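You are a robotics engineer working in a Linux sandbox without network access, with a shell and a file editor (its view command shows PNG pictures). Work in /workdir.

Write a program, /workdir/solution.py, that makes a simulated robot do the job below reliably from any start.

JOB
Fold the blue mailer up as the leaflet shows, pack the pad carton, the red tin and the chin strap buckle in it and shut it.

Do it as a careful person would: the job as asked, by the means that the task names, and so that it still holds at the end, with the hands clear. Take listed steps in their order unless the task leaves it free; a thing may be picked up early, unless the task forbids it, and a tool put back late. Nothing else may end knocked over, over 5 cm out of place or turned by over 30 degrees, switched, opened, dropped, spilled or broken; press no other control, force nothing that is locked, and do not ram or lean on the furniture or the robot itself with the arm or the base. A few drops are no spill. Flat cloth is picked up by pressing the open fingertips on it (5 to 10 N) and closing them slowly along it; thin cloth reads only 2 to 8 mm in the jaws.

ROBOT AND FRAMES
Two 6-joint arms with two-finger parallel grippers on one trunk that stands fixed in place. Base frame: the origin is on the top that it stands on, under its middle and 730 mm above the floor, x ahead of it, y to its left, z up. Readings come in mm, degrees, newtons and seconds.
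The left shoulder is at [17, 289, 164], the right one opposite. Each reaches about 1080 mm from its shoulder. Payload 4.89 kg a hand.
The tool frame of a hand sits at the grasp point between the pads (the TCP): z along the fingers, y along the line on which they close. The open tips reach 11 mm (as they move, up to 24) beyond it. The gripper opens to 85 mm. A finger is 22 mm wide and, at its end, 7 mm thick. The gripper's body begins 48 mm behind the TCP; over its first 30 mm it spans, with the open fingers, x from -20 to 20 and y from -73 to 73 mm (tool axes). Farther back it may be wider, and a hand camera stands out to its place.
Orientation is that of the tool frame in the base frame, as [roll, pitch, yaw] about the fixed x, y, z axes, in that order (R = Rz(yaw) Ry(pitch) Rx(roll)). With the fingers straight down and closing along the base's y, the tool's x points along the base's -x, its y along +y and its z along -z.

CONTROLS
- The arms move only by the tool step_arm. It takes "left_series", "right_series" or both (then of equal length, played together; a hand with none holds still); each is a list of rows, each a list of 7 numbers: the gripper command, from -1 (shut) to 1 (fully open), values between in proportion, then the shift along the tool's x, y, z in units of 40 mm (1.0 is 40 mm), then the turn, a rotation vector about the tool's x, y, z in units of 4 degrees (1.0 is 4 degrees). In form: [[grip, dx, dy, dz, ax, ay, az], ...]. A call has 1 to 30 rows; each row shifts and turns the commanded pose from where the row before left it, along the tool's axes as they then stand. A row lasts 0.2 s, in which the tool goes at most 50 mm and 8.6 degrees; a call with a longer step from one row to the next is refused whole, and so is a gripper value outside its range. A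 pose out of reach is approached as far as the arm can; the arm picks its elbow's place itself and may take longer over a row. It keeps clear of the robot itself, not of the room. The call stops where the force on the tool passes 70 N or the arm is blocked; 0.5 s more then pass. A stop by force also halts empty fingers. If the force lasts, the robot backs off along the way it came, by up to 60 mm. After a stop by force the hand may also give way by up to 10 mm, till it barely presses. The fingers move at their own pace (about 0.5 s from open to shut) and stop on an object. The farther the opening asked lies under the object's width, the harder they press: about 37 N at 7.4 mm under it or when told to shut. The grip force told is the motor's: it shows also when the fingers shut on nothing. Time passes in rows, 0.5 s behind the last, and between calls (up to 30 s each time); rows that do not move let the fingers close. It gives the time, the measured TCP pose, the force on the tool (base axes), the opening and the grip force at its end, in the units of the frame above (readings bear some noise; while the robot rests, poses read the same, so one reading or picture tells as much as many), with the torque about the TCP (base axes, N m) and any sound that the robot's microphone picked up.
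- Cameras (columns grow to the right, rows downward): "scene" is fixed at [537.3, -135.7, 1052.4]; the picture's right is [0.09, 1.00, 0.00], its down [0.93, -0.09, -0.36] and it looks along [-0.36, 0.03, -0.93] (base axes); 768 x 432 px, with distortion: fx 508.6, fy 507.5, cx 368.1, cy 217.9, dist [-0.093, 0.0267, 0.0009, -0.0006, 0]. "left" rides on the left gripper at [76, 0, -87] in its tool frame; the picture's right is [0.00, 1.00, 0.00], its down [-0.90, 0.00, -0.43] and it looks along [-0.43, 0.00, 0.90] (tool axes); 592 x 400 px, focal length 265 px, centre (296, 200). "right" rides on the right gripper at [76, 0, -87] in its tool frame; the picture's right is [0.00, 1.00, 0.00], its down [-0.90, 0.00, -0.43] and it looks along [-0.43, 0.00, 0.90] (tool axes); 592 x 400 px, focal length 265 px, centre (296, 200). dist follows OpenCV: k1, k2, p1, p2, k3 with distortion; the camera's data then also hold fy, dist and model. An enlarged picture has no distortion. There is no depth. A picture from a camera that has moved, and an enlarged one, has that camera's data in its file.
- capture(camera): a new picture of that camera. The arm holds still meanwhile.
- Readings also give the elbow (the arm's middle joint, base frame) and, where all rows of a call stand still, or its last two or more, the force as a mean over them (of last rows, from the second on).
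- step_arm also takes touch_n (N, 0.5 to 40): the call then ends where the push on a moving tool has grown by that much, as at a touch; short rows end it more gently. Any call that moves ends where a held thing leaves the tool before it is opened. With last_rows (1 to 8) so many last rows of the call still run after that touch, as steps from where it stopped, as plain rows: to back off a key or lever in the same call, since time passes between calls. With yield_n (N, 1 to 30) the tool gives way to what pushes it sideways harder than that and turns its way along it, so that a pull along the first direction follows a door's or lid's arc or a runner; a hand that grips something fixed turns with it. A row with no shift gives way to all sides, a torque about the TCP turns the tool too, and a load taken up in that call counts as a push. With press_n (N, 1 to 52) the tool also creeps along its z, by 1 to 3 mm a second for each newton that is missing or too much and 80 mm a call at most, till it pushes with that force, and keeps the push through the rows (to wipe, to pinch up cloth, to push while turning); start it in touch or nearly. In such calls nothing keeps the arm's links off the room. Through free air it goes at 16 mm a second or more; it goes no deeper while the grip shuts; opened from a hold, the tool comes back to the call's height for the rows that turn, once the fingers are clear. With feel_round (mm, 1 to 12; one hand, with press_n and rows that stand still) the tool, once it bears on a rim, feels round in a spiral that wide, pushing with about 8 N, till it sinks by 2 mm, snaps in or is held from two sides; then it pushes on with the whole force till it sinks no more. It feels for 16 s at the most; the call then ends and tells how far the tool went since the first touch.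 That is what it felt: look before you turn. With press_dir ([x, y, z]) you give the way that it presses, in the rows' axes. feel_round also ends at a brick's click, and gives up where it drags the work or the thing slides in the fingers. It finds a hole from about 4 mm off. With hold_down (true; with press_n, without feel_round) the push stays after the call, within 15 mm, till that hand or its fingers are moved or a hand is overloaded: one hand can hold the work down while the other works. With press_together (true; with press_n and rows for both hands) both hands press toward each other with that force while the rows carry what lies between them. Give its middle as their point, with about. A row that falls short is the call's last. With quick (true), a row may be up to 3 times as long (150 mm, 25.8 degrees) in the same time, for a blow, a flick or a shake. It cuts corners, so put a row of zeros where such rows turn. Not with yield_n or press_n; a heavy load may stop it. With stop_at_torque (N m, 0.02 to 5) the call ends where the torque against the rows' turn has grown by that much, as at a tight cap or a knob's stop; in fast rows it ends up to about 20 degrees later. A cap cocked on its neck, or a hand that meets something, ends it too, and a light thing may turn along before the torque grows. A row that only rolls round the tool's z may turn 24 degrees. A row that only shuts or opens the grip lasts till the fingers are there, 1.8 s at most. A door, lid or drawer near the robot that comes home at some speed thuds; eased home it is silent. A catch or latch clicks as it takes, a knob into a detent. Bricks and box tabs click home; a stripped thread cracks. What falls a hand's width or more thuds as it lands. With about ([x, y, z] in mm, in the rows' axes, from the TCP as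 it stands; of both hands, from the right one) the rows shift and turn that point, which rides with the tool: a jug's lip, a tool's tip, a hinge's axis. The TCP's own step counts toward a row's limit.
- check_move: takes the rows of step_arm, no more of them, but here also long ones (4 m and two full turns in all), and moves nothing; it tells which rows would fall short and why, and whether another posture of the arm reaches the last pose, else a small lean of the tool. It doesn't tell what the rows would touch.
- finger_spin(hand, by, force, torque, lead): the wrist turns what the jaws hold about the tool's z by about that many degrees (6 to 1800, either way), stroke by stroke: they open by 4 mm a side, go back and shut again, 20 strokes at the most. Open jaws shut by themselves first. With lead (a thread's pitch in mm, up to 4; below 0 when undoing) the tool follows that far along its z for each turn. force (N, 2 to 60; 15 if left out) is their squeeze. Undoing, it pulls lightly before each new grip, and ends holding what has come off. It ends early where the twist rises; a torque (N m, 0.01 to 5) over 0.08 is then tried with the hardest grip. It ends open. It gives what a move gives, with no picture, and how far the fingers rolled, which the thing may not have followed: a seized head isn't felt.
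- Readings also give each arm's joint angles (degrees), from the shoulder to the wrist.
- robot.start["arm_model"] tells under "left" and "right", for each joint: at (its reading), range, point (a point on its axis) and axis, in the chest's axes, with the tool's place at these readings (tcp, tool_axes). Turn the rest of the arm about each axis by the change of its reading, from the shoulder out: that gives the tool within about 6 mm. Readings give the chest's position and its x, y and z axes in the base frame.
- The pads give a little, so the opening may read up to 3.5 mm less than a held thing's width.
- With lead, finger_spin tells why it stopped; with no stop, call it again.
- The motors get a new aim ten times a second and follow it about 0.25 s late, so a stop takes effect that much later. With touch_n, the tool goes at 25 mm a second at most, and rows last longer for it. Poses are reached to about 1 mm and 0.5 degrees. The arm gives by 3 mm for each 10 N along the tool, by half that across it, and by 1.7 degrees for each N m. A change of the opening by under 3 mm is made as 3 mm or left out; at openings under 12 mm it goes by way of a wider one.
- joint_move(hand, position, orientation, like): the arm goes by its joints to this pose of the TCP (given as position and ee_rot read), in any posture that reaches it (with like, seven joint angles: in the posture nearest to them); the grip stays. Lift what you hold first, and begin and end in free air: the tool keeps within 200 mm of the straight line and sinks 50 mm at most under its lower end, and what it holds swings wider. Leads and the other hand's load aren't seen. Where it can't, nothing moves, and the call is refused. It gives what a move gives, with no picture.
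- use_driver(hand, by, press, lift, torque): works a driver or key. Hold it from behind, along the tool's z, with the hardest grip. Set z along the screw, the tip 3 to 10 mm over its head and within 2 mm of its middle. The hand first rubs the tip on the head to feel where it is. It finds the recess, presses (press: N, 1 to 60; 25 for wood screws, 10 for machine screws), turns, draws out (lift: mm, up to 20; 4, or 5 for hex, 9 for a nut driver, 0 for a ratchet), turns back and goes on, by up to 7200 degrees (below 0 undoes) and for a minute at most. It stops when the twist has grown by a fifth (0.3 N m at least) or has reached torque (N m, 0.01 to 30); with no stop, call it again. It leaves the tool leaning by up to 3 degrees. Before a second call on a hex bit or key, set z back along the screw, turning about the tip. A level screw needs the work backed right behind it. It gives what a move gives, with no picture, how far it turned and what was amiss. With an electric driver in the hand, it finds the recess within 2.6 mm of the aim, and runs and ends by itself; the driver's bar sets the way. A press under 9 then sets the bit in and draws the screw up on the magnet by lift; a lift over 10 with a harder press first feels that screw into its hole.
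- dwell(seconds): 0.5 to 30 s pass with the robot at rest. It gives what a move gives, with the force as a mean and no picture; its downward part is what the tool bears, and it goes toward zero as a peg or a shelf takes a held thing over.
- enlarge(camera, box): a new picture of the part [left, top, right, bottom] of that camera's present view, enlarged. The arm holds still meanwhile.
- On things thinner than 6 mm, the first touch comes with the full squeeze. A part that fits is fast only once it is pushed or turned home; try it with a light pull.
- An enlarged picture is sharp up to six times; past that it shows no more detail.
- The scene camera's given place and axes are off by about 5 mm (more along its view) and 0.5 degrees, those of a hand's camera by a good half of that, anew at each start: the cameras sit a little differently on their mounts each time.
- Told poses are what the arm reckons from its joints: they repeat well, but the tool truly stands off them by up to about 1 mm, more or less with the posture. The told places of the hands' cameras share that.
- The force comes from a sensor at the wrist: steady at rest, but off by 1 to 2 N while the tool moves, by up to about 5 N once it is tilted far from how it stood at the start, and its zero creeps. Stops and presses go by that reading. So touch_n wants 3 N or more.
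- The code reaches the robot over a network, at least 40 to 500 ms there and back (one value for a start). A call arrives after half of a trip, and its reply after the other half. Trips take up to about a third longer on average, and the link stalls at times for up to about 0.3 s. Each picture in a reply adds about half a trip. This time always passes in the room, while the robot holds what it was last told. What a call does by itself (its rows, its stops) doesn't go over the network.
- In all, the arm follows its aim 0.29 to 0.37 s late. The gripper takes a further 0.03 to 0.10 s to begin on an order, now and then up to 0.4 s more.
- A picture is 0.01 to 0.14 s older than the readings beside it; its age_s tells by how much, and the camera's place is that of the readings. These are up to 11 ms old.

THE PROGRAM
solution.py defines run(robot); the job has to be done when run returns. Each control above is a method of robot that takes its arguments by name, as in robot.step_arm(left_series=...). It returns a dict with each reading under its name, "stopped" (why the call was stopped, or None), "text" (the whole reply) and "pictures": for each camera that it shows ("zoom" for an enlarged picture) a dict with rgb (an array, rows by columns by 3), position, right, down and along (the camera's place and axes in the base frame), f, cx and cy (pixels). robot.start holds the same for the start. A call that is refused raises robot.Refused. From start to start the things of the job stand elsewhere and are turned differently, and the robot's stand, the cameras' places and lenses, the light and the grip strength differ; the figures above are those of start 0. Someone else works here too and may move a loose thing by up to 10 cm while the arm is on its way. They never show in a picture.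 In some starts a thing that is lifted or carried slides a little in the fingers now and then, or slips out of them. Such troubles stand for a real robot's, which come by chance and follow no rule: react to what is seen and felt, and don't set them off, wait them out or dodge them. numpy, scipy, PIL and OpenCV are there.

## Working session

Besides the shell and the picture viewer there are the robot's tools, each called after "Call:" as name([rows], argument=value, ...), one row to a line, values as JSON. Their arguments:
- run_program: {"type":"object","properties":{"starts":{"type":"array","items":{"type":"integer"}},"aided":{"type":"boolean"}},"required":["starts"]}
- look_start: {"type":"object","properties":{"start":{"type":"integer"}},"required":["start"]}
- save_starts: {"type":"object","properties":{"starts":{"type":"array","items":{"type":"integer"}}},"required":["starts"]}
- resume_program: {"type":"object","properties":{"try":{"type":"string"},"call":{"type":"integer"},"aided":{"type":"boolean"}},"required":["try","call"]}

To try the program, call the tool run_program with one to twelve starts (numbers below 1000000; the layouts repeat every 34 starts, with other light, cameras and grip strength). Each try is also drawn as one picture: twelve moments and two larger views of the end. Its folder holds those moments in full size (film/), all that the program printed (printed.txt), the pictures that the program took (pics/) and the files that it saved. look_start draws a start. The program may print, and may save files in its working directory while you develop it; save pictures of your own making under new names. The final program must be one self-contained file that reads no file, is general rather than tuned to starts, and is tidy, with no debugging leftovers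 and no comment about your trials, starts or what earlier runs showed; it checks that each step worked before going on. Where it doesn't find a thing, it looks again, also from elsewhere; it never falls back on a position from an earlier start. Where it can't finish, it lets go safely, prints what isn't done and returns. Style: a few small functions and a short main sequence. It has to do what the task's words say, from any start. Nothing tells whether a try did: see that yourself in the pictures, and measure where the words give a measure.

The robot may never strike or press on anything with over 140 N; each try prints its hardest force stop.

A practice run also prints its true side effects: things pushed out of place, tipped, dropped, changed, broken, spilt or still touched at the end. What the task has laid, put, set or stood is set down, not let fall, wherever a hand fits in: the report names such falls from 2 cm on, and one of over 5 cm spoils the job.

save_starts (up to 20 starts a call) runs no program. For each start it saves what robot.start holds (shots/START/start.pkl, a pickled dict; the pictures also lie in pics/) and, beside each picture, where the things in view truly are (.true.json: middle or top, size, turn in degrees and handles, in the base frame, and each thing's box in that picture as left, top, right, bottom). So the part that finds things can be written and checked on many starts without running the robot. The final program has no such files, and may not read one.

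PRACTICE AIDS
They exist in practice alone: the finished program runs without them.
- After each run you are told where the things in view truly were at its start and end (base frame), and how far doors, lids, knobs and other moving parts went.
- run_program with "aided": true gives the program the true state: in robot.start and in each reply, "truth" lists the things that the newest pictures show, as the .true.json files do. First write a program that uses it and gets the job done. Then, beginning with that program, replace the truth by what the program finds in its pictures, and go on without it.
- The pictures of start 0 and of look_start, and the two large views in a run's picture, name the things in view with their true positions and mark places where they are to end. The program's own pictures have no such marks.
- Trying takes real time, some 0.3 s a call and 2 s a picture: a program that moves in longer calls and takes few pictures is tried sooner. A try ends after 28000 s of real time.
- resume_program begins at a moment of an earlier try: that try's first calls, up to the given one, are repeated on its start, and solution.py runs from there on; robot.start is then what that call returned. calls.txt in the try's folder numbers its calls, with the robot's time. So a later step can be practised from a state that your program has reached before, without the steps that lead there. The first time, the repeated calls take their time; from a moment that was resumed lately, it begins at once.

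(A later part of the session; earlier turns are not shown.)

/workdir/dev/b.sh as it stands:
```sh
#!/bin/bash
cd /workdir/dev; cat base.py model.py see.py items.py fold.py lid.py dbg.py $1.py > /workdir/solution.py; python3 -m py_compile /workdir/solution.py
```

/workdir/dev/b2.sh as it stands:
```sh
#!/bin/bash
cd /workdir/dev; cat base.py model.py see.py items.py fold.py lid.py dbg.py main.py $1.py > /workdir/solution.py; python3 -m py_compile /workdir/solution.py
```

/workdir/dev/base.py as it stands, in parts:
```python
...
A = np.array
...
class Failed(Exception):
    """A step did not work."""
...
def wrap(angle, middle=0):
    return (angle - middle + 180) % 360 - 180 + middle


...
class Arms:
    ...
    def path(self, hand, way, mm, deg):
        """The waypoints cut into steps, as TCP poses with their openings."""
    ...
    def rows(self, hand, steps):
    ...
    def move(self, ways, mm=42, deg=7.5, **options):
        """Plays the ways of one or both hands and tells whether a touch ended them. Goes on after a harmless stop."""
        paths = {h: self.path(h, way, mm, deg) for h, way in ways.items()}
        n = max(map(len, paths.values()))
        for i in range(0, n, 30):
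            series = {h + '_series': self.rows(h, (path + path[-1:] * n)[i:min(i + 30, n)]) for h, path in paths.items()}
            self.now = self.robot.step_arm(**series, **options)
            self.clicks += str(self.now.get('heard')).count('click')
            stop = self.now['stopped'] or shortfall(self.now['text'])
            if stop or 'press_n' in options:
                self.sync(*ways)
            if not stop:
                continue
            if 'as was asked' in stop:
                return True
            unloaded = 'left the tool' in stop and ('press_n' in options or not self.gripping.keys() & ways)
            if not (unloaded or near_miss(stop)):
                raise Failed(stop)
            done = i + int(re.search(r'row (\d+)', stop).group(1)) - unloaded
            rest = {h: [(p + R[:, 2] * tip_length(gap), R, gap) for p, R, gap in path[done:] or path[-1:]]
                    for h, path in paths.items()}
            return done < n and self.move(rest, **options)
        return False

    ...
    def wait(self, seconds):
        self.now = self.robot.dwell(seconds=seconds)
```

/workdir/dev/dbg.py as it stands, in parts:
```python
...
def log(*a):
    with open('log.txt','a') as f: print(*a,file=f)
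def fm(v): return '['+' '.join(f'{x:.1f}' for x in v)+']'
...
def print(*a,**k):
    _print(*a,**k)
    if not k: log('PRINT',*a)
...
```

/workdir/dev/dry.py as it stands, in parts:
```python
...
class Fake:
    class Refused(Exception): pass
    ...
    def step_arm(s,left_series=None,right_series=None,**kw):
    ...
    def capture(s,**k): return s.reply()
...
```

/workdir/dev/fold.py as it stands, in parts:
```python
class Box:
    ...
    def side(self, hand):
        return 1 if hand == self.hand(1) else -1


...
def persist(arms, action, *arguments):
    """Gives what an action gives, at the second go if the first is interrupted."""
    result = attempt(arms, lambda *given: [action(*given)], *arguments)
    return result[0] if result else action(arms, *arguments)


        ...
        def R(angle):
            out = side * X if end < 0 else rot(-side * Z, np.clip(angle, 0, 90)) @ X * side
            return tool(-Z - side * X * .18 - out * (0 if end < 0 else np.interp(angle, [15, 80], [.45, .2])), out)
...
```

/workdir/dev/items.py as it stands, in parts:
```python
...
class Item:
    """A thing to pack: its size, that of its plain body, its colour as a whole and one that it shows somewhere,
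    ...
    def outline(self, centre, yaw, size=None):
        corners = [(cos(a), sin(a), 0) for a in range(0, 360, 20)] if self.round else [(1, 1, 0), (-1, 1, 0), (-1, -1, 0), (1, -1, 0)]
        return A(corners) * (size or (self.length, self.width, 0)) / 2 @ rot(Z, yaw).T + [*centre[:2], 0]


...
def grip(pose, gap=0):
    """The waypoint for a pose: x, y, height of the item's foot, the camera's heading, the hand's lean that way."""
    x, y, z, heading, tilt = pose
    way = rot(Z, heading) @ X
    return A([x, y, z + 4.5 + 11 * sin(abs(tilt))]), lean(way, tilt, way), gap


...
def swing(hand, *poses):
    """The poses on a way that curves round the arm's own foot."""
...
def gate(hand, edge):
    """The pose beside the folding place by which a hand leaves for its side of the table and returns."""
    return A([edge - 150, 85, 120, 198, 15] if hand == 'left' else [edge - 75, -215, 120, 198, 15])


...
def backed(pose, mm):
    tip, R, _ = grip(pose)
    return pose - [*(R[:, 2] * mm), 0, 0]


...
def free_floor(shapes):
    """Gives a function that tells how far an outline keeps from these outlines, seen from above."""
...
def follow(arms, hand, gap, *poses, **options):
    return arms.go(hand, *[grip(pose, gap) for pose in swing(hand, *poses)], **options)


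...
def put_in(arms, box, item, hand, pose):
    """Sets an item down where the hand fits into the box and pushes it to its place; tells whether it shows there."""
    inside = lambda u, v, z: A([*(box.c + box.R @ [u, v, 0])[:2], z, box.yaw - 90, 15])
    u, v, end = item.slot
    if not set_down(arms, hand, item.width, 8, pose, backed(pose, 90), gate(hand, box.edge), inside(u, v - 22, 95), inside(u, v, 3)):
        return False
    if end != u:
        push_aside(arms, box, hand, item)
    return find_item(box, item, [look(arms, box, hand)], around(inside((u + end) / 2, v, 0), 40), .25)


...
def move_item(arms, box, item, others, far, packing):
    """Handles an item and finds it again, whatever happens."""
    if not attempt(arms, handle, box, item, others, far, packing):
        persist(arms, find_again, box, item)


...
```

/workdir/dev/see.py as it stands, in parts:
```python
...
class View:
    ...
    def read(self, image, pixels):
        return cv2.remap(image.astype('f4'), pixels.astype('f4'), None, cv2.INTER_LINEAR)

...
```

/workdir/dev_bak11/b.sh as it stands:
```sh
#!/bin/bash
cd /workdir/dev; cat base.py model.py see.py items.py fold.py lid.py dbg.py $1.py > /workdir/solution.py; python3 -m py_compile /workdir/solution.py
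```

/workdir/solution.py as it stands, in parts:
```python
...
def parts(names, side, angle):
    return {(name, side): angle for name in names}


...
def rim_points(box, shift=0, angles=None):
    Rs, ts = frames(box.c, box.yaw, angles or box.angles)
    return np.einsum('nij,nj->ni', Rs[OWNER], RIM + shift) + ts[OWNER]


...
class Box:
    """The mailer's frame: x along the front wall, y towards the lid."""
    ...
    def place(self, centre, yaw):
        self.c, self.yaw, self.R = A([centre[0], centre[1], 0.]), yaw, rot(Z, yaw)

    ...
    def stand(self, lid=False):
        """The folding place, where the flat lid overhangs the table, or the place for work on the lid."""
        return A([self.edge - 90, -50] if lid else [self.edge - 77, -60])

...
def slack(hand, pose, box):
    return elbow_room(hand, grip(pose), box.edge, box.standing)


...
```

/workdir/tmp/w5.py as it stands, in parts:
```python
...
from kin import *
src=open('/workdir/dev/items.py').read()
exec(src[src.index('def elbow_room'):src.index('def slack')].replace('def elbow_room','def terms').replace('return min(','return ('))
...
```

View /workdir/tmp/ends.png

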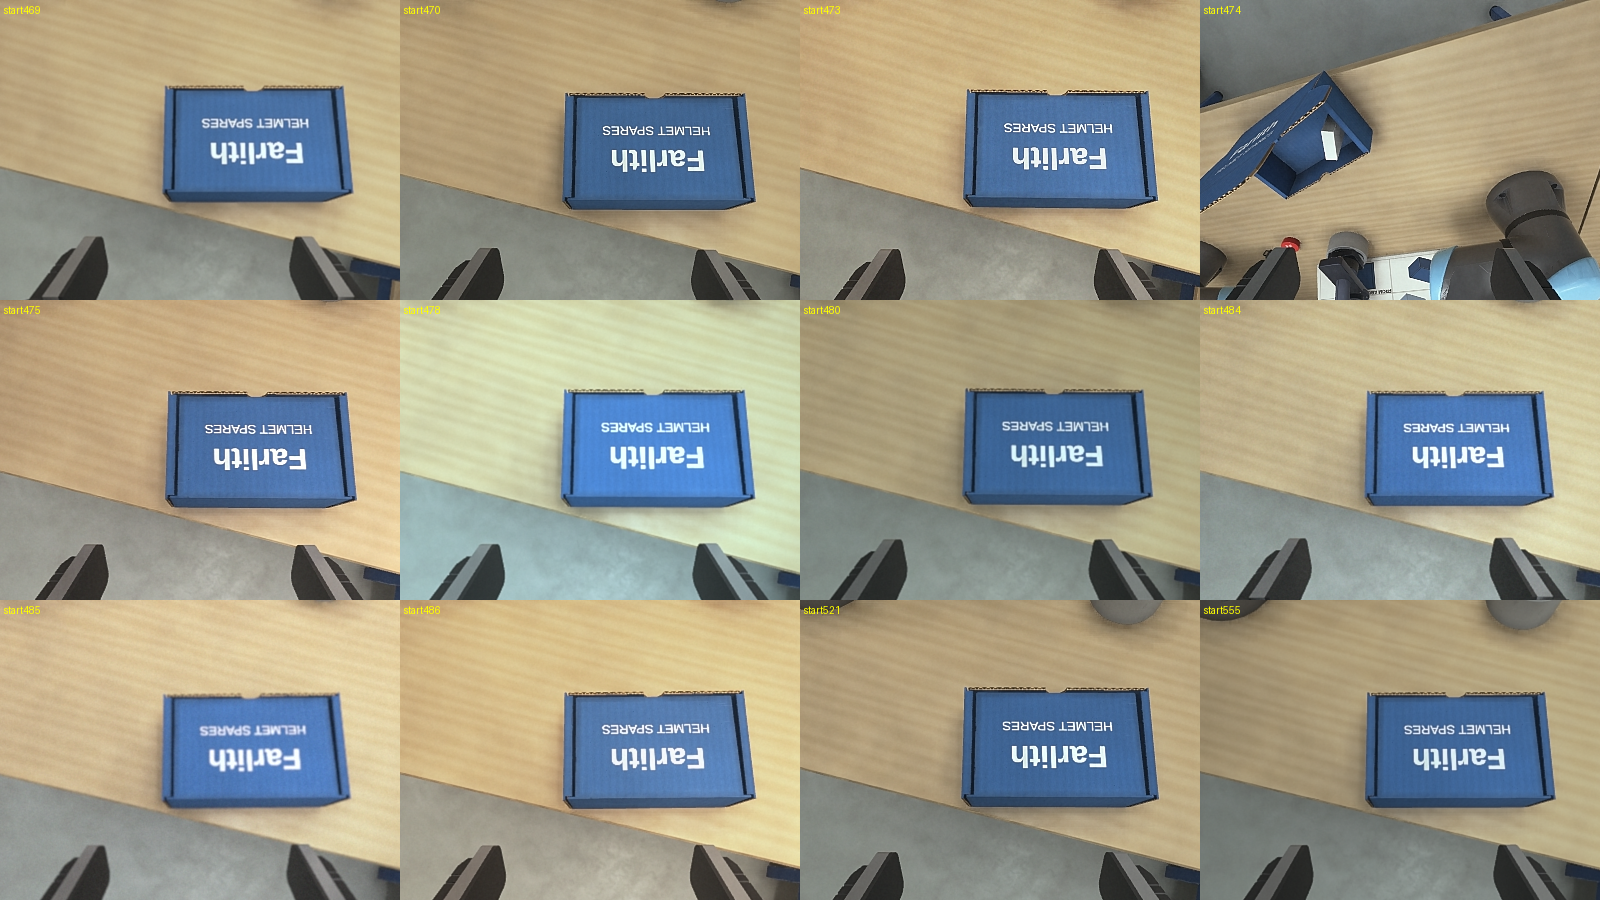

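```bash
cd /workdir && ls runs | tail -30; ls runs/092_start474; tail -30 runs/092_start474/printed.txt; sed -n 250,275p runs/092_start474/calls.txt | cut -c1-260; cat dev/e29.py dev/e28.py dev/e27.py
```

```text
088_start0
089_start0
090_start0
091_start460
091_start466
091_start468
091_start471
091_start472
091_start476
091_start477
091_start479
091_start481
091_start482
091_start483
091_start488
092_start469
092_start470
092_start473
092_start474
092_start475
092_start478
092_start480
092_start484
092_start485
092_start486
092_start521
092_start555
093_start474
094_start473
095_start31
calls.txt
film
film.png
pics
printed.txt
solution.py
Interrupted: the pad carton is out of reach
Interrupted: the pad carton is out of reach
Interrupted: the pad carton is out of reach
Interrupted: the pad carton is out of reach
Interrupted: the pad carton is out of reach
Interrupted: the pad carton is out of reach
Interrupted: the pad carton is out of reach
Interrupted: the pad carton is out of reach
Interrupted: the pad carton is out of reach
Stopped: the pad carton is not in the box. Not done: packing the pad carton, packing the red tin, packing the chin strap buckle, folding a wing, folding the tuck, folding a wing, shutting the lid, pressing the lid home
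250 625.1 s step_arm
251 627.5 s step_arm
252 628.9 s step_arm
253 635.1 s step_arm
254 635.3 s capture
255 637.0 s step_arm
256 639.2 s step_arm
257 641.2 s step_arm
258 648.5 s step_arm
259 650.7 s step_arm
260 652.5 s step_arm
261 654.1 s step_arm
262 655.5 s step_arm
263 655.7 s capture
264 657.4 s step_arm
265 657.6 s capture
266 660.6 s step_arm
267 664.3 s step_arm
268 664.4 s capture
269 668.1 s step_arm
270 668.3 s capture
271 671.8 s step_arm
272 672.0 s capture
273 675.3 s step_arm
274 675.5 s capture
275 679.2 s step_arm

def run(robot):
    arms=Arms(robot)
    log(robot.start['pictures']['scene']['position'])
    stand_off(arms,'right')
    for tip,R in ((A([430,250,380]),lean(-Y,35,-Y)),(A([520,250,400]),lean(-Y+.3*X,40,-Y)),(A([330,260,420]),lean(-Y-.4*X,35,-Y))):
        arms.go('left',(tip,R,85),(tip,R,85)); robot.capture(camera='left')

def run(robot):
    s=robot.start
    log([l for l in s['text'].split('\n') if l.startswith(('left','stopped'))])
    arms=Arms(robot); log(elbow_room('left',arms.here('left'),400), pose_of(arms.here('left')))
    for c in ('left','scene'):
        r=robot.capture(camera=c)
        log([(t['name'],t['centre'],t.get('size')) for t in r.get('truth',[]) if 'mailer' not in t['name']])
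    robot.enlarge(camera='scene',box=[300,100,768,432])

def run(robot):
    robot=Spy(robot); arms=Arms(robot)
    stand_off(arms,'right')
    R=Rotation.from_euler('xyz',[-179.4,32.1,116.4],degrees=True).as_matrix()
    base=A([326.,50,37])
    arms.go('left',(base+[60,0,100],DOWN,0),(base+[0,0,0],R,0))
    way=unit([-.6,.8,0]); side=np.cross(Z,way)
    for depth,mm,back in ((56,15,1),(57,5,1),(57,15,0),(64,4,1),(70,15,1)):
        arms.sync('left'); arms.go('left',(base,R,0)); n=robot.n
        try:
            r=arms.go('left',(base+way*depth,R,0),*[(base+way*depth+side*20,R,0),(base,R,0)]*back,mm=mm)
        except Failed as e: r=e
        log(depth,mm,back,'calls',robot.n-n,r,(arms.tip('left')-base).round(1))
```

```bash
cd /workdir && cp -r dev dev_bak12 && grep -l "pack(" dev/e*.py; cat dev/e24.py dev/e26.py; grep -h "left the tool" runs/0[6-9]*/log.txt 2>/dev/null | sed 's/STOP [0-9]*//' | cut -c1-170 | sed 's/row [0-9]*/row N/' | sort | uniq -c | sort -rn | head; cat runs/093_start474/log.txt 2>/dev/null | cut -c1-400; cat dev/p.sh; ls runs/092_start474/pics | tail -5
```

```text
dev/e10.py

def run(robot):
    robot=Spy(robot); arms=Arms(robot); arms.gap={h:0 for h in HANDS}; box=Box(); box.place((0,0),99); true_frame(arms,box)
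    box.edge=400; arms.pressed={'left','right'}
    recover(arms,box); show(arms,box,'recovered')
    fold(arms,box,raise_front,-1,{'front': 84, **pair('front ear', -9)}); show(arms,box,'done')

def run(robot):
    robot=Spy(robot); arms=Arms(robot)
    stand_off(arms,'right')
    R=Rotation.from_euler('xyz',[-179.4,32.1,116.4],degrees=True).as_matrix()
    base=A([326.,50,37])
    arms.go('left',(base+[60,0,100],DOWN,0),(base+[0,0,0],R,0))
    way=unit([-.6,.8,0])
    for depth in (52,53,54,55,56,58,60,63):
        arms.sync('left'); arms.go('left',(base,R,0))
        steps=arms.path('left',[(base+way*(depth-16),R,0),(base+way*depth,R,0),(base+way*(depth-16),R,0),(base,R,0)],16.1,7)
        t=arms.now['t']
        arms.now=robot.step_arm(left_series=arms.rows('left',steps))
        log(depth,len(steps),round(arms.now['t']-t,1),arms.now['stopped'],(arms.tip('left')-base)@way,arms.now['left_joint angles'][3])
        if arms.now['stopped']: break
     30    stopped in row N (right hand): the held thing left the tool; the commanded pose is now the measured one
     14    stopped in row N (left hand): the held thing left the tool; the commanded pose is now the measured one
      1 stopped in row N (right hand): the held thing left the tool; the commanded pose is now the measured one
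t: 648.5
left_position: [460.2, 300.3, 273.6]
left_ee_rot: [180.0, 0.1, -179.7]
left_contact_force: [0.9, -0.2, 0.7]
left_wrist_torque: [0.03, 0.14, 0.01]
left_finger_gap: 0.0
left_finger_force: 33.4
left_joint angles: [-2.1, -12.4, 0.0, 111.7, 99.4, 90.0, -1.8]
left_elbow: [-31.0, 410.0, 579.0]
right_position: [311.2, -136.5, 131.9]
right_ee_rot: [-179.6, 15.2, -162.2]
right_contact_force: [0.1, -0.8, -0.5]
right_wrist_torque: [0.13, -0.01, 0.0]
right_finger_gap: 42.8
right_finger_force: 0.0
right_joint angles: [30.2, -15.5, 0.0, 142.1, 141.4, 93.6, 11.9]
right_elbow: [-42.1, -470.9, 573.9]
right joints allow a turn about the tool's z of: [160.0, -180.0]
chest position: [0.0, -0.1, 164.2]
chest axes: [[1.0, 0.0, 0.0], [0.0, 1.0, 0.0], [0.0, 0.0, 1.0]]
stopped in row 30 (right hand): the held thing left the tool; the commanded pose is now the measured one
[('blue mailer', [324.0, -64.0, 2.0], -73.0, 0), ('pad carton', [314.0, -136.0, 74.0], 18.0, 2)]
[{'name': 'pad carton', 'centre': [314.0, -136.0, 74.0], 'size': [80.0, 48.0, 17.0], 'yaw': 18.0, 'tilt': 2, 'foot_top_z': [64.0, 83.0]}]
[{'name': 'pad carton', 'centre': [314.0, -136.0, 74.0], 'size': [80.0, 48.0, 17.0], 'yaw': 18.0, 'tilt': 2, 'foot_top_z': [64.0, 83.0]}]
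#!/bin/bash
d=${2:-$(ls -dt /workdir/runs/*/ | head -1)}; cat $(find $d -name log.txt) | sed -E 's/ (l|r)[ITOW]=-?1\b//g; s/ tilt 0//; s/ g0\.0//g; s/\.0( |\])/\1/g; s/ (l|r)(BE|FE|O)=(89|90)//g; s/ (l|r)(I|T)=(8[6-9]|9[0-4])//g' | cut -c1-${1:-220}; basename $d; date
556_right.png
558_right.json
558_right.png
560_right.json
560_right.png
```

```bash
cd /workdir && for f in $(grep -l "left the tool" runs/0[5-9]*/log.txt); do awk -v f=$f '/^==/{step=$0} /left the tool/{print f, step, $0}' $f; done | grep -E "packing|clearing" | cut -c1-200 | tail -20; cat shots/0/pics/000_scene.true.json | head -c 1500; cat dev/dry.py | head -90
```

```text
runs/052_start22/log.txt == packing the chin strap buckle   STOP 306 stopped in row 13 (left hand): the held thing left the tool; the commanded pose is now the measured one
runs/053_start17/log.txt == packing the chin strap buckle   STOP 307 stopped in row 26 (left hand): the held thing left the tool; the commanded pose is now the measured one
runs/058_start58/log.txt == packing the red tin   STOP 274 stopped in row 19 (left hand): the held thing left the tool; the commanded pose is now the measured one
runs/066_start240/log.txt == packing the chin strap buckle   STOP 293 stopped in row 19 (left hand): the held thing left the tool; the commanded pose is now the measured one
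runs/066_start271/log.txt == packing the chin strap buckle   STOP 322 stopped in row 15 (left hand): the held thing left the tool; the commanded pose is now the measured one
runs/068_start303/log.txt == packing the pad carton   STOP 333 stopped in row 26 (right hand): the held thing left the tool; the commanded pose is now the measured one
{"time_s": 0.0, "things": [{"name": "blue mailer", "centre": [175.0, -87.0, 2.0], "size": [186.0, 113.0, 3.0], "yaw": 60.0, "tilt": 0, "foot_top_z": [0.0, 3.0], "box": [326, 194, 426, 272]}, {"name": "pad carton", "centre": [214.0, -429.0, 9.0], "size": [80.0, 48.0, 17.0], "yaw": 128.0, "tilt": 0, "foot_top_z": [0.0, 17.0], "box": [196, 240, 241, 283]}, {"name": "blue mailer inside", "top": [171.0, -85.0, 3.0], "size": [142.0, 86.0], "yaw": 60.0}, {"name": "red tin", "centre": [255.0, 253.0, 9.0], "size": [44.0, 44.0, 17.0], "yaw": 139.0, "tilt": 0, "foot_top_z": [0.0, 17.0], "box": [526, 242, 548, 264]}, {"name": "chin strap buckle", "centre": [161.0, 295.0, 8.0], "size": [67.0, 37.0, 16.0], "yaw": -29.0, "tilt": 0, "foot_top_z": [0.0, 16.0], "box": [537, 197, 557, 226]}, {"name": "vice screw bar", "centre": [380.0, 428.0, 216.0], "handles": [[380.0, 426.0, 216.0]], "moves": "turns", "axis": [0.0, 1.0, 0.0], "pivot": [380.0, 444.0, 216.0], "now": -0.0, "shut_open": [0.0, 200.0], "box": [667, 232, 698, 282]}, {"name": "blue mailer right inner wall", "centre": [272.0, 81.0, 2.0], "handles": [[283.0, 101.0, 2.0]], "moves": "turns", "axis": [0.87, -0.5, 0.0], "pivot": [256.0, 54.0, 2.0], "now": 0.0, "shut_open": [90.0, 0.0], "box": [437, 240, 481, 295]}, {"name": "blue mailer right front ear", "centre": [307.0, -31.0, 2.0], "handles": [[314.0, -12.0, 2.0]], "moves": "turns", "axis": [0.87, -0.5, 0.0], "pivot": [297.0, -54.0, 2.0], "now":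 -0.0, "shut_open": [90.0, 0.0], "box": [3"""kinematic dry run: python3 dev/dry.py start [start...]"""
import sys,pickle,json,os,importlib,traceback,numpy as np
sys.path[:0]=['/workdir','/workdir/dev']; os.chdir('/workdir/tmp')
from kin import *
from scipy.spatial.transform import Rotation as Rot
E=float(os.environ.get('EDGE',350))
LIM=A([[-170,170],[-95,112],[2,164],[-66,273],[-170,170],[-175,175]])
class Fake:
    class Refused(Exception): pass
    def __init__(s,n):
        s.start=pickle.load(open(f'/workdir/shots/{n}/start.pkl','rb')); s.start['truth']=[t for c in('left','right','scene') for t in json.load(open(f'/workdir/shots/{n}/pics/000_{c}.true.json'))['things']]
        s.P={h:(A(s.start[h+'_position'],float),Rot.from_euler('xyz',s.start[h+'_ee_rot'],degrees=True).as_matrix()) for h in('left','right')}
        s.g={h:85 for h in s.P}; s.t=0; s.n=0; s.bad={}; s.q={}
        x=380; s.vice=[(A([x-85,428,216.]),A([x+85,428,216.]),10),(A([x,420,216.]),A([x,500,216.]),20),(A([x-50,510,240.]),A([x+50,510,240.]),35),(A([x-110,500,150.]),A([x+400,500,150.]),25)]
        s.vice=[(a+[E-350,dy,0],b+[E-350,dy,0],r) for a,b,r in s.vice for dy in(0,-50)]
    def reply(s):
        r={'t':s.t,'stopped':None,'text':'','pictures':s.start['pictures']}; s.n+=1
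        for h,(p,R) in s.P.items(): r.update({h+'_position':p,h+'_ee_rot':Rot.from_matrix(R).as_euler('xyz',degrees=True),h+'_finger_gap':max(s.g[h],2.7),h+'_contact_force':[0,0,0],h+'_finger_force':20})
        return r
    def warn(s,k,v):
        st=[f for f in traceback.extract_stack() if f.filename.endswith('solution.py') and f.name not in('f','move','go','press','fold','move_item','attempt','persist','<lambda>')]
        key=('>'.join(f'{f.name}:{f.lineno}' for f in st[:3]),k)
        s.bad[key]=min(v,s.bad.get(key,1e9))
    def check(s):
        C={}
        for h,(p,R) in s.P.items():
            o=ik(h,p,R)
            if o is None: s.warn(h+' unreachable',-1); continue
            q,c=o; m=np.minimum(q-LIM[:,0],LIM[:,1]-q); m[4]=min(m[4],q[4]-12,168-q[4])
            if h in s.q and abs(q-s.q[h]).max()>40: s.warn(h+' jump',-abs(q-s.q[h]).max())
            s.q[h]=q
            if m.min()<5: s.warn(f'{h} q{m.argmin()+1}',m.min())
            hc=handcaps(p,R); C[h]=c+hc
            for nm,d,lim in zip(('self','room','','wall','bend','straight','roll'),s.S.terms(h,(p+R[:,2]*24,R,0),E),(12,0,-999,0,8,0,0)):
                if d<lim: s.warn(f'{h} {nm}',d)
            d=clear(C[h][2:],s.vice)
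            if d[0]<12: s.warn(f'{h} vice {d[1:]}',d[0])
            bx=min(min(a[0],b[0])-r for a,b,r in C[h])
            if bx<E-675: s.warn(f'{h} back',bx-(E-700))
            if getattr(s,'box',None) is not None and s.box.angles.get('back'):
                P=s.S.rim_points(s.box)[::2]; P=P[P[:,2]>40]
                for j in (4,5,6,7,8,10,11):
                    a,b,r=C[h][j]; v=b-a; u=np.clip((P-a)@v/(v@v),0,1)[:,None]; dd=np.linalg.norm(P-a-u*v,axis=1).min()-r
                    if dd<8 and os.environ.get('BOX'): s.warn(f'{h} box{j}',dd)
            d=clear(C[h][2:],POLE)
            if d[0]<25: s.warn(f'{h} pole {d[1:]}',d[0])
        if len(C)==2:
            d=clear(C['left'][2:],C['right'][2:])
            if d[0]<25: s.warn(f'arms {d[1:]}',d[0])
    def step_arm(s,left_series=None,right_series=None,**kw):
        S={h:v for h,v in(('left',left_series),('right',right_series)) if v}; n=max(map(len,S.values())); assert n<=30
        for i in range(n):
            for h,rows in S.items():
                r=A(rows[i]); p,R=s.P[h]
                if np.linalg.norm(r[1:4])*40>50 or np.linalg.norm(r[4:])*4>8.6: s.warn('row too long',-1)
                s.P[h]=p+R@r[1:4]*40,R@Rot.from_rotvec(r[4:]*4,degrees=True).as_matrix(); s.g[h]=(r[0]+1)*42.5; s.g[h]+=8*(round(s.g[h]) in(39,35,28,71,58))
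            if i%2==0 or i==n-1: s.check()
        s.t+=n*.2+.8; return s.reply()
    def dwell(s,seconds): s.t+=seconds+.3; return s.reply()
    def capture(s,**k): return s.reply()
    enlarge=capture
if __name__=='__main__':
    import solution as S
    sys.path[:0]=['/workdir/tmp']; from g1 import layouts
    import inspect; exec(inspect.getsource(S.elbow_room).replace('def elbow_room','def terms').replace('return min(','return ('),S.__dict__)
    L=layouts(); E400={2,4,8,10,13,14,16,19,23,25,27,28,32,33}; S.log=lambda *a:0
    for n in map(int,sys.argv[1:]):
        E=400 if n in E400 else 350; T=L[n]; f=Fake(n); f.S=S; m=T['blue mailer']
        pos={k:[A(t['centre'][:2]),t['yaw']] for k,t in T.items() if 'yaw' in t and 'centre' in t}
        pos.setdefault('red tin',[A([150.,250]),0]); pos.setdefault('chin strap buckle',[A([60.,220]),0])
        S.picture=lambda a,h:0; S.fit=lambda *a,**k:np.ones(200,bool); S.refit=lambda b,v:(setattr(b,'seen',b.angles),setattr(b,'agrees',np.ones(9)),0)[2]; S.stands=lambda *a:True; S.lookinfo=lambda *a:0; S.print=lambda *a:('folded, packed' in a[0]) or print(*a); S.find_edge=lambda v:E
        S.find_blank=lambda box,v:(box.place(m['centre'],m['yaw']),setattr(f,'box',box))[1]; f.S=S
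        cur=[None]
        def locate(v,it,area,e): cur[0]=it; return 1,*pos[it.name]
        S.locate=locate
        if not hasattr(S,'_sd'): S._sd=S.set_down
        def sd(arms,hand,width,play,*poses):
            p=pos[cur[0].name]; p[0]=poses[-1][:2]; p[1]+=poses[-1][3]-poses[0][3]; return S._sd(arms,hand,width,play,*poses)
        S.set_down=sd; S.holding=lambda *a:True
        if hasattr(S,'dry_patch'): S.dry_patch()
        S.run(f); print('start',n,'t',round(f.t),'calls',f.n)
        B={}
        for (w,k),v in f.bad.items():
            k=k.split(' (')[0],w.split('>')[1].split(':')[0] if '>' in w else w
            if v<B.get(k,(1e9,))[0]: B[k]=(v,w)
        for k,(v,w) in B.items():
            if not(k[0].endswith(('self','q3','pole','vice','room','bend','wall')) and k[1] in('pack','clear_way')): print('  ',k[0],round(v),w)
```

```bash
cd /workdir && for r in 052_start22 053_start17 058_start58 066_start240 066_start271 068_start303; do echo $r; awk '/^== packing/{p=1} /^== folding a wing/{p=0} p' runs/$r/log.txt | grep -B2 -A5 "left the tool" | cut -c1-150; done
```

```text
052_start22
#305 gripped 32.8 t=695 l[-229.7 -52.6 8.3] F[0.0 -0.3 0.4] g37.2 | M[278.0 -65.0 2.0] -72.0 tilt 0 B=89 F=89 lBE=90 lFE=90 lI=91 lO=90 lT=88 lW=1 rT=
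  MOVED 306 chin strap buckle [157.0, 137.0, 11.0] -177.0 -> [185.0, 133.0, 8.0] -128.0 0
  STOP 306 stopped in row 13 (left hand): the held thing left the tool; the commanded pose is now the measured one
  HEARD 306 thud
#312 LOOK l t=710 mv 0.7 0.92/115 err [-1.0 -0.3] -0.2 | M[278.0 -65.0 2.0] -72.0 tilt 0 B=89 lBE=90 lFE=90 lI=91 lO=90 lT=88 lW=1 rT=90
  find chin strap buckle 0.33 [ 288.  -109.3] 19.0
#315 LOOK r t=716 mv 1.6 0.97/153 err [-0.3 -1.4] -0.3 | M[278.0 -65.0 2.0] -72.0 tilt 0 B=89 lW=1 rBE=90 rFE=90 rI=90 rO=90 rT=90
  find chin strap buckle 0.64 [184 132] 53.5
053_start17
#306 gripped 22.3 t=704 l[-236.9 -23.6 7.9] F[1.5 1.0 0.1] g37.2 | M[321.0 -64.0 2.0] -73.0 tilt 0 B=89 F=89 lBE=90 lFE=90 lI=90 lO=90 lT=89 rT=85 rW=
  MOVED 307 chin strap buckle [228.0, 156.0, 13.0] 29.0 -> [250.0, 108.0, 8.0] 153.0 0
  STOP 307 stopped in row 26 (left hand): the held thing left the tool; the commanded pose is now the measured one
  HEARD 307 thud
#312 LOOK l t=719 mv 0.2 0.90/115 err [-1.0 0.6] 0.4 | M[321.0 -64.0 2.0] -73.0 tilt 0 B=89 lBE=90 lFE=90 lI=90 lO=90 lT=89 rT=85 rW=1
  find chin strap buckle 0.38 [ 340.  -126.4] 20.5
#315 LOOK r t=724 mv 2.3 0.89/113 err [-0.6 -1.1] 0.1 | M[321.0 -64.0 2.0] -73.0 tilt 0 B=89 F=89 lT=89 rFE=90 rI=94 rO=90 rT=85 rW=1
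  find chin strap buckle 0.68 [249 107] 154.0
058_start58
#273 gripped 40.8 t=674 l[-331.5 25.4 7.5] F[-0.5 -0.8 -0.8] g44.0 | M[324.0 -61.0 2.0] -72.0 tilt 0 lBE=90 lFE=90 lI=91 lO=90 lT=88 rO=90 rT=89
  MOVED 274 red tin [246.0, 262.0, 12.0] -56.0 -> [280.0, 198.0, 9.0] -4.0 0
  STOP 274 stopped in row 19 (left hand): the held thing left the tool; the commanded pose is now the measured one
#279 LOOK l t=690 mv 1.7 0.83/116 err [-0.1 0.0] 0.1 | M[324.0 -61.0 2.0] -72.0 tilt 0 B=89 lBE=90 lFE=90 lI=91 lO=90 lT=88 lid=-1 rT=89
  find red tin 0.04 [ 368.9 -127. ] 0
#282 LOOK r t=695 mv 1.2 0.87/151 err [-1.0 -0.7] 0.1 | M[324.0 -61.0 2.0] -72.0 tilt 0 B=89 lid=-1 rBE=90 rI=90 rO=90 rT=89
  find red tin 0.85 [280 198] 0
   in box at [-260.1   39.9] 71.87801470759115
066_start240
#292 gripped 40.0 t=670 l[-233.7 -6.1 8.2] F[-0.3 0.4 -0.5] g37.2 | M[322.0 -63.0 2.0] -73.0 tilt 0 B=89 F=89 lBE=90 lFE=90 lI=92 lO=90 lT=88 lid=-1 r
  MOVED 293 chin strap buckle [248.0, 159.0, 11.0] 77.0 -> [244.0, 126.0, 8.0] 153.0 0
  STOP 293 stopped in row 19 (left hand): the held thing left the tool; the commanded pose is now the measured one
  HEARD 293 thud
#298 LOOK l t=683 mv 0.4 0.88/120 err [-1.2 -0.3] -0.3 | M[322.0 -63.0 2.0] -73.0 tilt 0 B=89 lBE=90 lFE=90 lI=92 lO=90 lT=88 lid=-1 rT=91
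  find chin strap buckle 0.31 [ 363.8 -104.3] 112.0
#301 LOOK r t=688 mv 2.2 0.82/105 err [-1.2 1.1] 0.1 | M[322.0 -63.0 2.0] -73.0 tilt 0 B=89 lid=-1 rBE=90 rFE=90 rI=89 rO=90 rT=91
  find chin strap buckle 0.74 [244 127] 154.0
066_start271
#321 gripped 34.9 t=810 l[-221.4 -42.6 7.8] F[0.2 0.4 -1.7] g37.3 | M[326.0 -61.0 2.0] -73.0 tilt 0 B=89 F=89 lBE=90 lFE=90 lI=90 lO=90 lT=89 rT=88
  MOVED 322 chin strap buckle [221.0, 138.0, 11.0] 74.0 -> [240.0, 127.0, 8.0] 126.0 0
  STOP 322 stopped in row 15 (left hand): the held thing left the tool; the commanded pose is now the measured one
  HEARD 322 thud
#327 LOOK l t=824 mv 0.6 0.87/151 err [0.0 -0.4] -0.2 | M[326.0 -61.0 2.0] -73.0 tilt 0 B=89 lBE=90 lFE=90 lI=90 lO=90 lT=89 rT=88
  find chin strap buckle 0.3 [ 345.  -125.4] 20.5
#330 LOOK r t=830 mv 1.5 0.85/116 err [-0.2 0.5] -0.4 | M[326.0 -61.0 2.0] -73.0 tilt 0 rBE=90 rFE=90 rI=92 rO=90 rT=88
  find chin strap buckle 0.75 [241 127] 127.0
068_start303
#332 gripped 26.9 t=794 r[232.1 -79.9 8.5] F[0.3 -0.2 1.6] g47.3 | M[330.0 -58.0 2.0] -71.0 tilt 0 B=89 F=89 lid=-1 rBE=90 rFE=90 rI=91 rO=90 rT=88
  MOVED 333 pad carton [327.0, -302.0, 14.0] -47.0 -> [324.0, -83.0, 12.0] 19.0 0
  STOP 333 stopped in row 26 (right hand): the held thing left the tool; the commanded pose is now the measured one
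#338 LOOK r t=805 mv 0.2 0.89/152 err [0.1 -0.1] -0.3 | M[330.0 -58.0 2.0] -71.0 tilt 0 B=89 lid=-1 rBE=90 rFE=90 rI=91 rO=90 rT=88
  find pad carton 0.79 [326 -80] 17.5
   in box at [ 19.4 -10.9] 88.84412213019289
== packing the red tin
hold red tin [247 260   0  20  15] 44 None
```

```bash
cd /workdir && python3 - <<'E'
import re
p='dev/base.py'; s=open(p).read()
old="""            unloaded = 'left the tool' in stop and ('press_n' in options or not self.gripping.keys() & ways)
"""
new="""            unloaded = 'left the tool' in stop and ('press_n' in options or not {*self.gripping, *self.laden} & set(ways))
"""
assert old in s; open(p,'w').write(s.replace(old,new))
p='dev/items.py'; s=open(p).read()
old="""    if not set_down(arms, hand, item.width, 8, pose, backed(pose, 90), gate(hand, box.edge), inside(u, v - 22, 95), inside(u, v, 3)):
        return False
"""
new="""    across = inside(box.side(hand) * 135, 0, 100), inside(u, 0, 95)
    if not set_down(arms, hand, item.width, 8, pose, backed(pose, 90), gate(hand, box.edge), *across, inside(u, v, 3)):
        return False
"""
assert old in s; open(p,'w').write(s.replace(old,new))
E
cat > dev/e30.py <<'E'

import os
RNG=np.random.default_rng(int.from_bytes(os.urandom(4),'little'))
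_set_down=set_down; DROPS={}; CUR=[None,None]
def where(arms,box,name):
    arms.robot.capture(camera='scene'); t=arms.robot.T[name]
    d=(A(t['centre'])-box.c)@box.R
    return f"{name} at {fm(d)} yaw {wrap(t['yaw']-box.yaw):.0f} tilt {t['tilt']} z {t['foot_top_z']}"
def set_down(arms,hand,width,play,*poses):
    item,box=CUR
    if play!=8 or DROPS.get(item.name,0)>=NDROP: return _set_down(arms,hand,width,play,*poses)
    DROPS[item.name]=DROPS.get(item.name,0)+1
    gap=arms.gap[hand]; side=box.side(hand); u0=side*(90+RNG.uniform(-1,1)*(width/2+6)+LEAD)
    follow(arms,hand,gap,*poses[:3],mm=30)
    steps=arms.path(hand,[grip(p,gap) for p in swing(hand,*poses[2:-1])],30,7.5)
    k=next(i for i,(p,R,g) in enumerate(steps) if side*((p+R[:,2]*22-box.c)@box.R)[0]<side*u0 or i==len(steps)-1)
    steps=[(p,R,g if i<k else width+6) for i,(p,R,g) in enumerate(steps[:k+2])]
    arms.now=arms.robot.step_arm(**{hand+'_series':arms.rows(hand,steps)}); arms.wait(1)
    log(f'DROP #{arms.robot.n} u0 {u0:.0f}',where(arms,box,item.name))
    raise Failed('injected')
NDROP,LEAD=3,5
def pack(arms, box, item, others):
    CUR[:]=item,box
    for _ in range(5):
        try:
            persist(arms, settle, box)
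            move_item(arms, box, item, others, free_floor([Item('box', 330, 260).outline(box.c, box.yaw)]), True)
        except Failed as e:
            log('GAVE UP',e,where(arms,box,item.name)); return
        log('   in box at',(item.c - box.c[:2]) @ box.R[:2, :2],wrap(item.yaw-box.yaw))
        if (np.abs((item.c - box.c[:2]) @ box.R[:2, :2]) < [75, 45]).all():
            log('PACKED',where(arms,box,item.name)); return
    log('GAVE UP',where(arms,box,item.name))
def fold_wing(arms,box,side): raise SystemExit
_fold=fold
def fold(arms,box,action,side,angles):
    if action in (fold_wing,fold_tuck,shut_lid): raise arms.robot.Refused('end of test')
    return _fold(arms,box,action,side,angles)
E
sed -i '/^def fold_wing(arms,box,side): raise/d' dev/e30.py
dev/b.sh main && python3 dev/dry.py 0 2 11 31 32 2>&1 | tail -30; dev/b2.sh e30
```

```text
Interrupted: the lid stands proud
Stopped: the lid stands proud. Not done: pressing the lid home
start 0 t 997 calls 393
   right bend 6 run:1444>fold_ears:1147
   left vice 8 run:1444>fold_ears:1147
   left bend 4 run:1444>fold_ears:1148>overfold:1091
   left bend 8 run:1444>fold_side:1229>raise_side:1181
Interrupted: the lid stands proud
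Stopped: the lid stands proud. Not done: pressing the lid home
start 2 t 982 calls 385
   arms 22 run:1444>fold_side:1219>tilt_side:1158
Interrupted: the lid stands proud
Stopped: the lid stands proud. Not done: pressing the lid home
start 11 t 1005 calls 394
   right bend 6 run:1444>fold_ears:1147
   left vice 8 run:1444>fold_ears:1147
   left bend 4 run:1444>fold_ears:1148>overfold:1091
   left bend 8 run:1444>fold_side:1229>raise_side:1181
Interrupted: the lid stands proud
Stopped: the lid stands proud. Not done: pressing the lid home
start 31 t 993 calls 393
   right bend 6 run:1444>fold_ears:1147
   left vice 8 run:1444>fold_ears:1147
   left bend 4 run:1444>fold_ears:1148>overfold:1091
   left bend 8 run:1444>fold_side:1229>raise_side:1181
Interrupted: the lid stands proud
Stopped: the lid stands proud. Not done: pressing the lid home
start 32 t 1017 calls 397
   arms 22 run:1444>fold_side:1219>tilt_side:1158
```

```bash
cd /workdir && python3 - <<'E'
import solution as S, numpy as np
A=np.array
for edge in (350,400):
    box=S.Box(); box.edge=edge; box.place(box.stand(),-72)
    box.angles={'front':90,'back':90,'lid':-1,**S.parts(S.EARS+S.ROLL,1,90),**S.parts(S.EARS+S.ROLL,-1,90)}
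    pts=S.rim_points(box)[::2]; box.standing=np.vstack([np.insert(pts[pts[:,2]>20],3,2,axis=1),[0,0,0,0]])
    inside=lambda u,v,z:A([*(box.c+box.R@[u,v,0])[:2],z,box.yaw-90,15])
    for hand in S.HANDS:
        for u,v in((22,0),(-25,25),(-11,-8)):
            new=S.swing(hand,S.gate(hand,edge),inside(box.side(hand)*135,0,100),inside(u,0,95),inside(u,v,27))
            old=S.swing(hand,S.gate(hand,edge),inside(u,v-22,95),inside(u,v,27))
            print(edge,hand,u,'new',[round(S.slack(hand,p,box)) for p in new],'old',[round(S.slack(hand,p,box)) for p in old])
E
```

```text
350 left 22 new [38, 8, 9, 15, 23, 21, 5, -2] old [38, 33, 22, 20, 15, 10, -6, -2]
350 left -25 new [38, 8, 11, 13, 21, 0, -7] old [38, 28, 19, 19, 23, -1, -7]
350 left -11 new [38, 8, 12, 8, 23, 21, 1, 8] old [38, 33, 19, 15, 9, -14, 8]
350 right 22 new [29, 32, 8, 4, 21, 5, -2] old [29, 26, 18, 10, -6, -2]
350 right -25 new [29, 32, 8, 0, 19, 21, 0, -7] old [29, 28, 22, 25, 23, -1, -7]
350 right -11 new [29, 32, 8, 2, 20, 21, 1, 8] old [29, 24, 17, 9, -14, 8]
400 left 22 new [38, 8, 9, 14, 23, 21, 5, -2] old [38, 32, 22, 20, 15, 10, -6, -2]
400 left -25 new [38, 8, 10, 12, 21, 0, -7] old [38, 27, 19, 18, 23, -1, -7]
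400 left -11 new [38, 8, 12, 8, 23, 21, 1, 8] old [38, 33, 19, 15, 9, -14, 8]
400 right 22 new [41, 32, 8, 4, 21, 5, -2] old [41, 26, 18, 10, -6, -2]
400 right -25 new [41, 32, 8, 1, 19, 21, 0, -7] old [41, 28, 22, 25, 23, -1, -7]
400 right -11 new [41, 32, 8, 3, 20, 21, 1, 8] old [41, 24, 17, 9, -14, 8]
```

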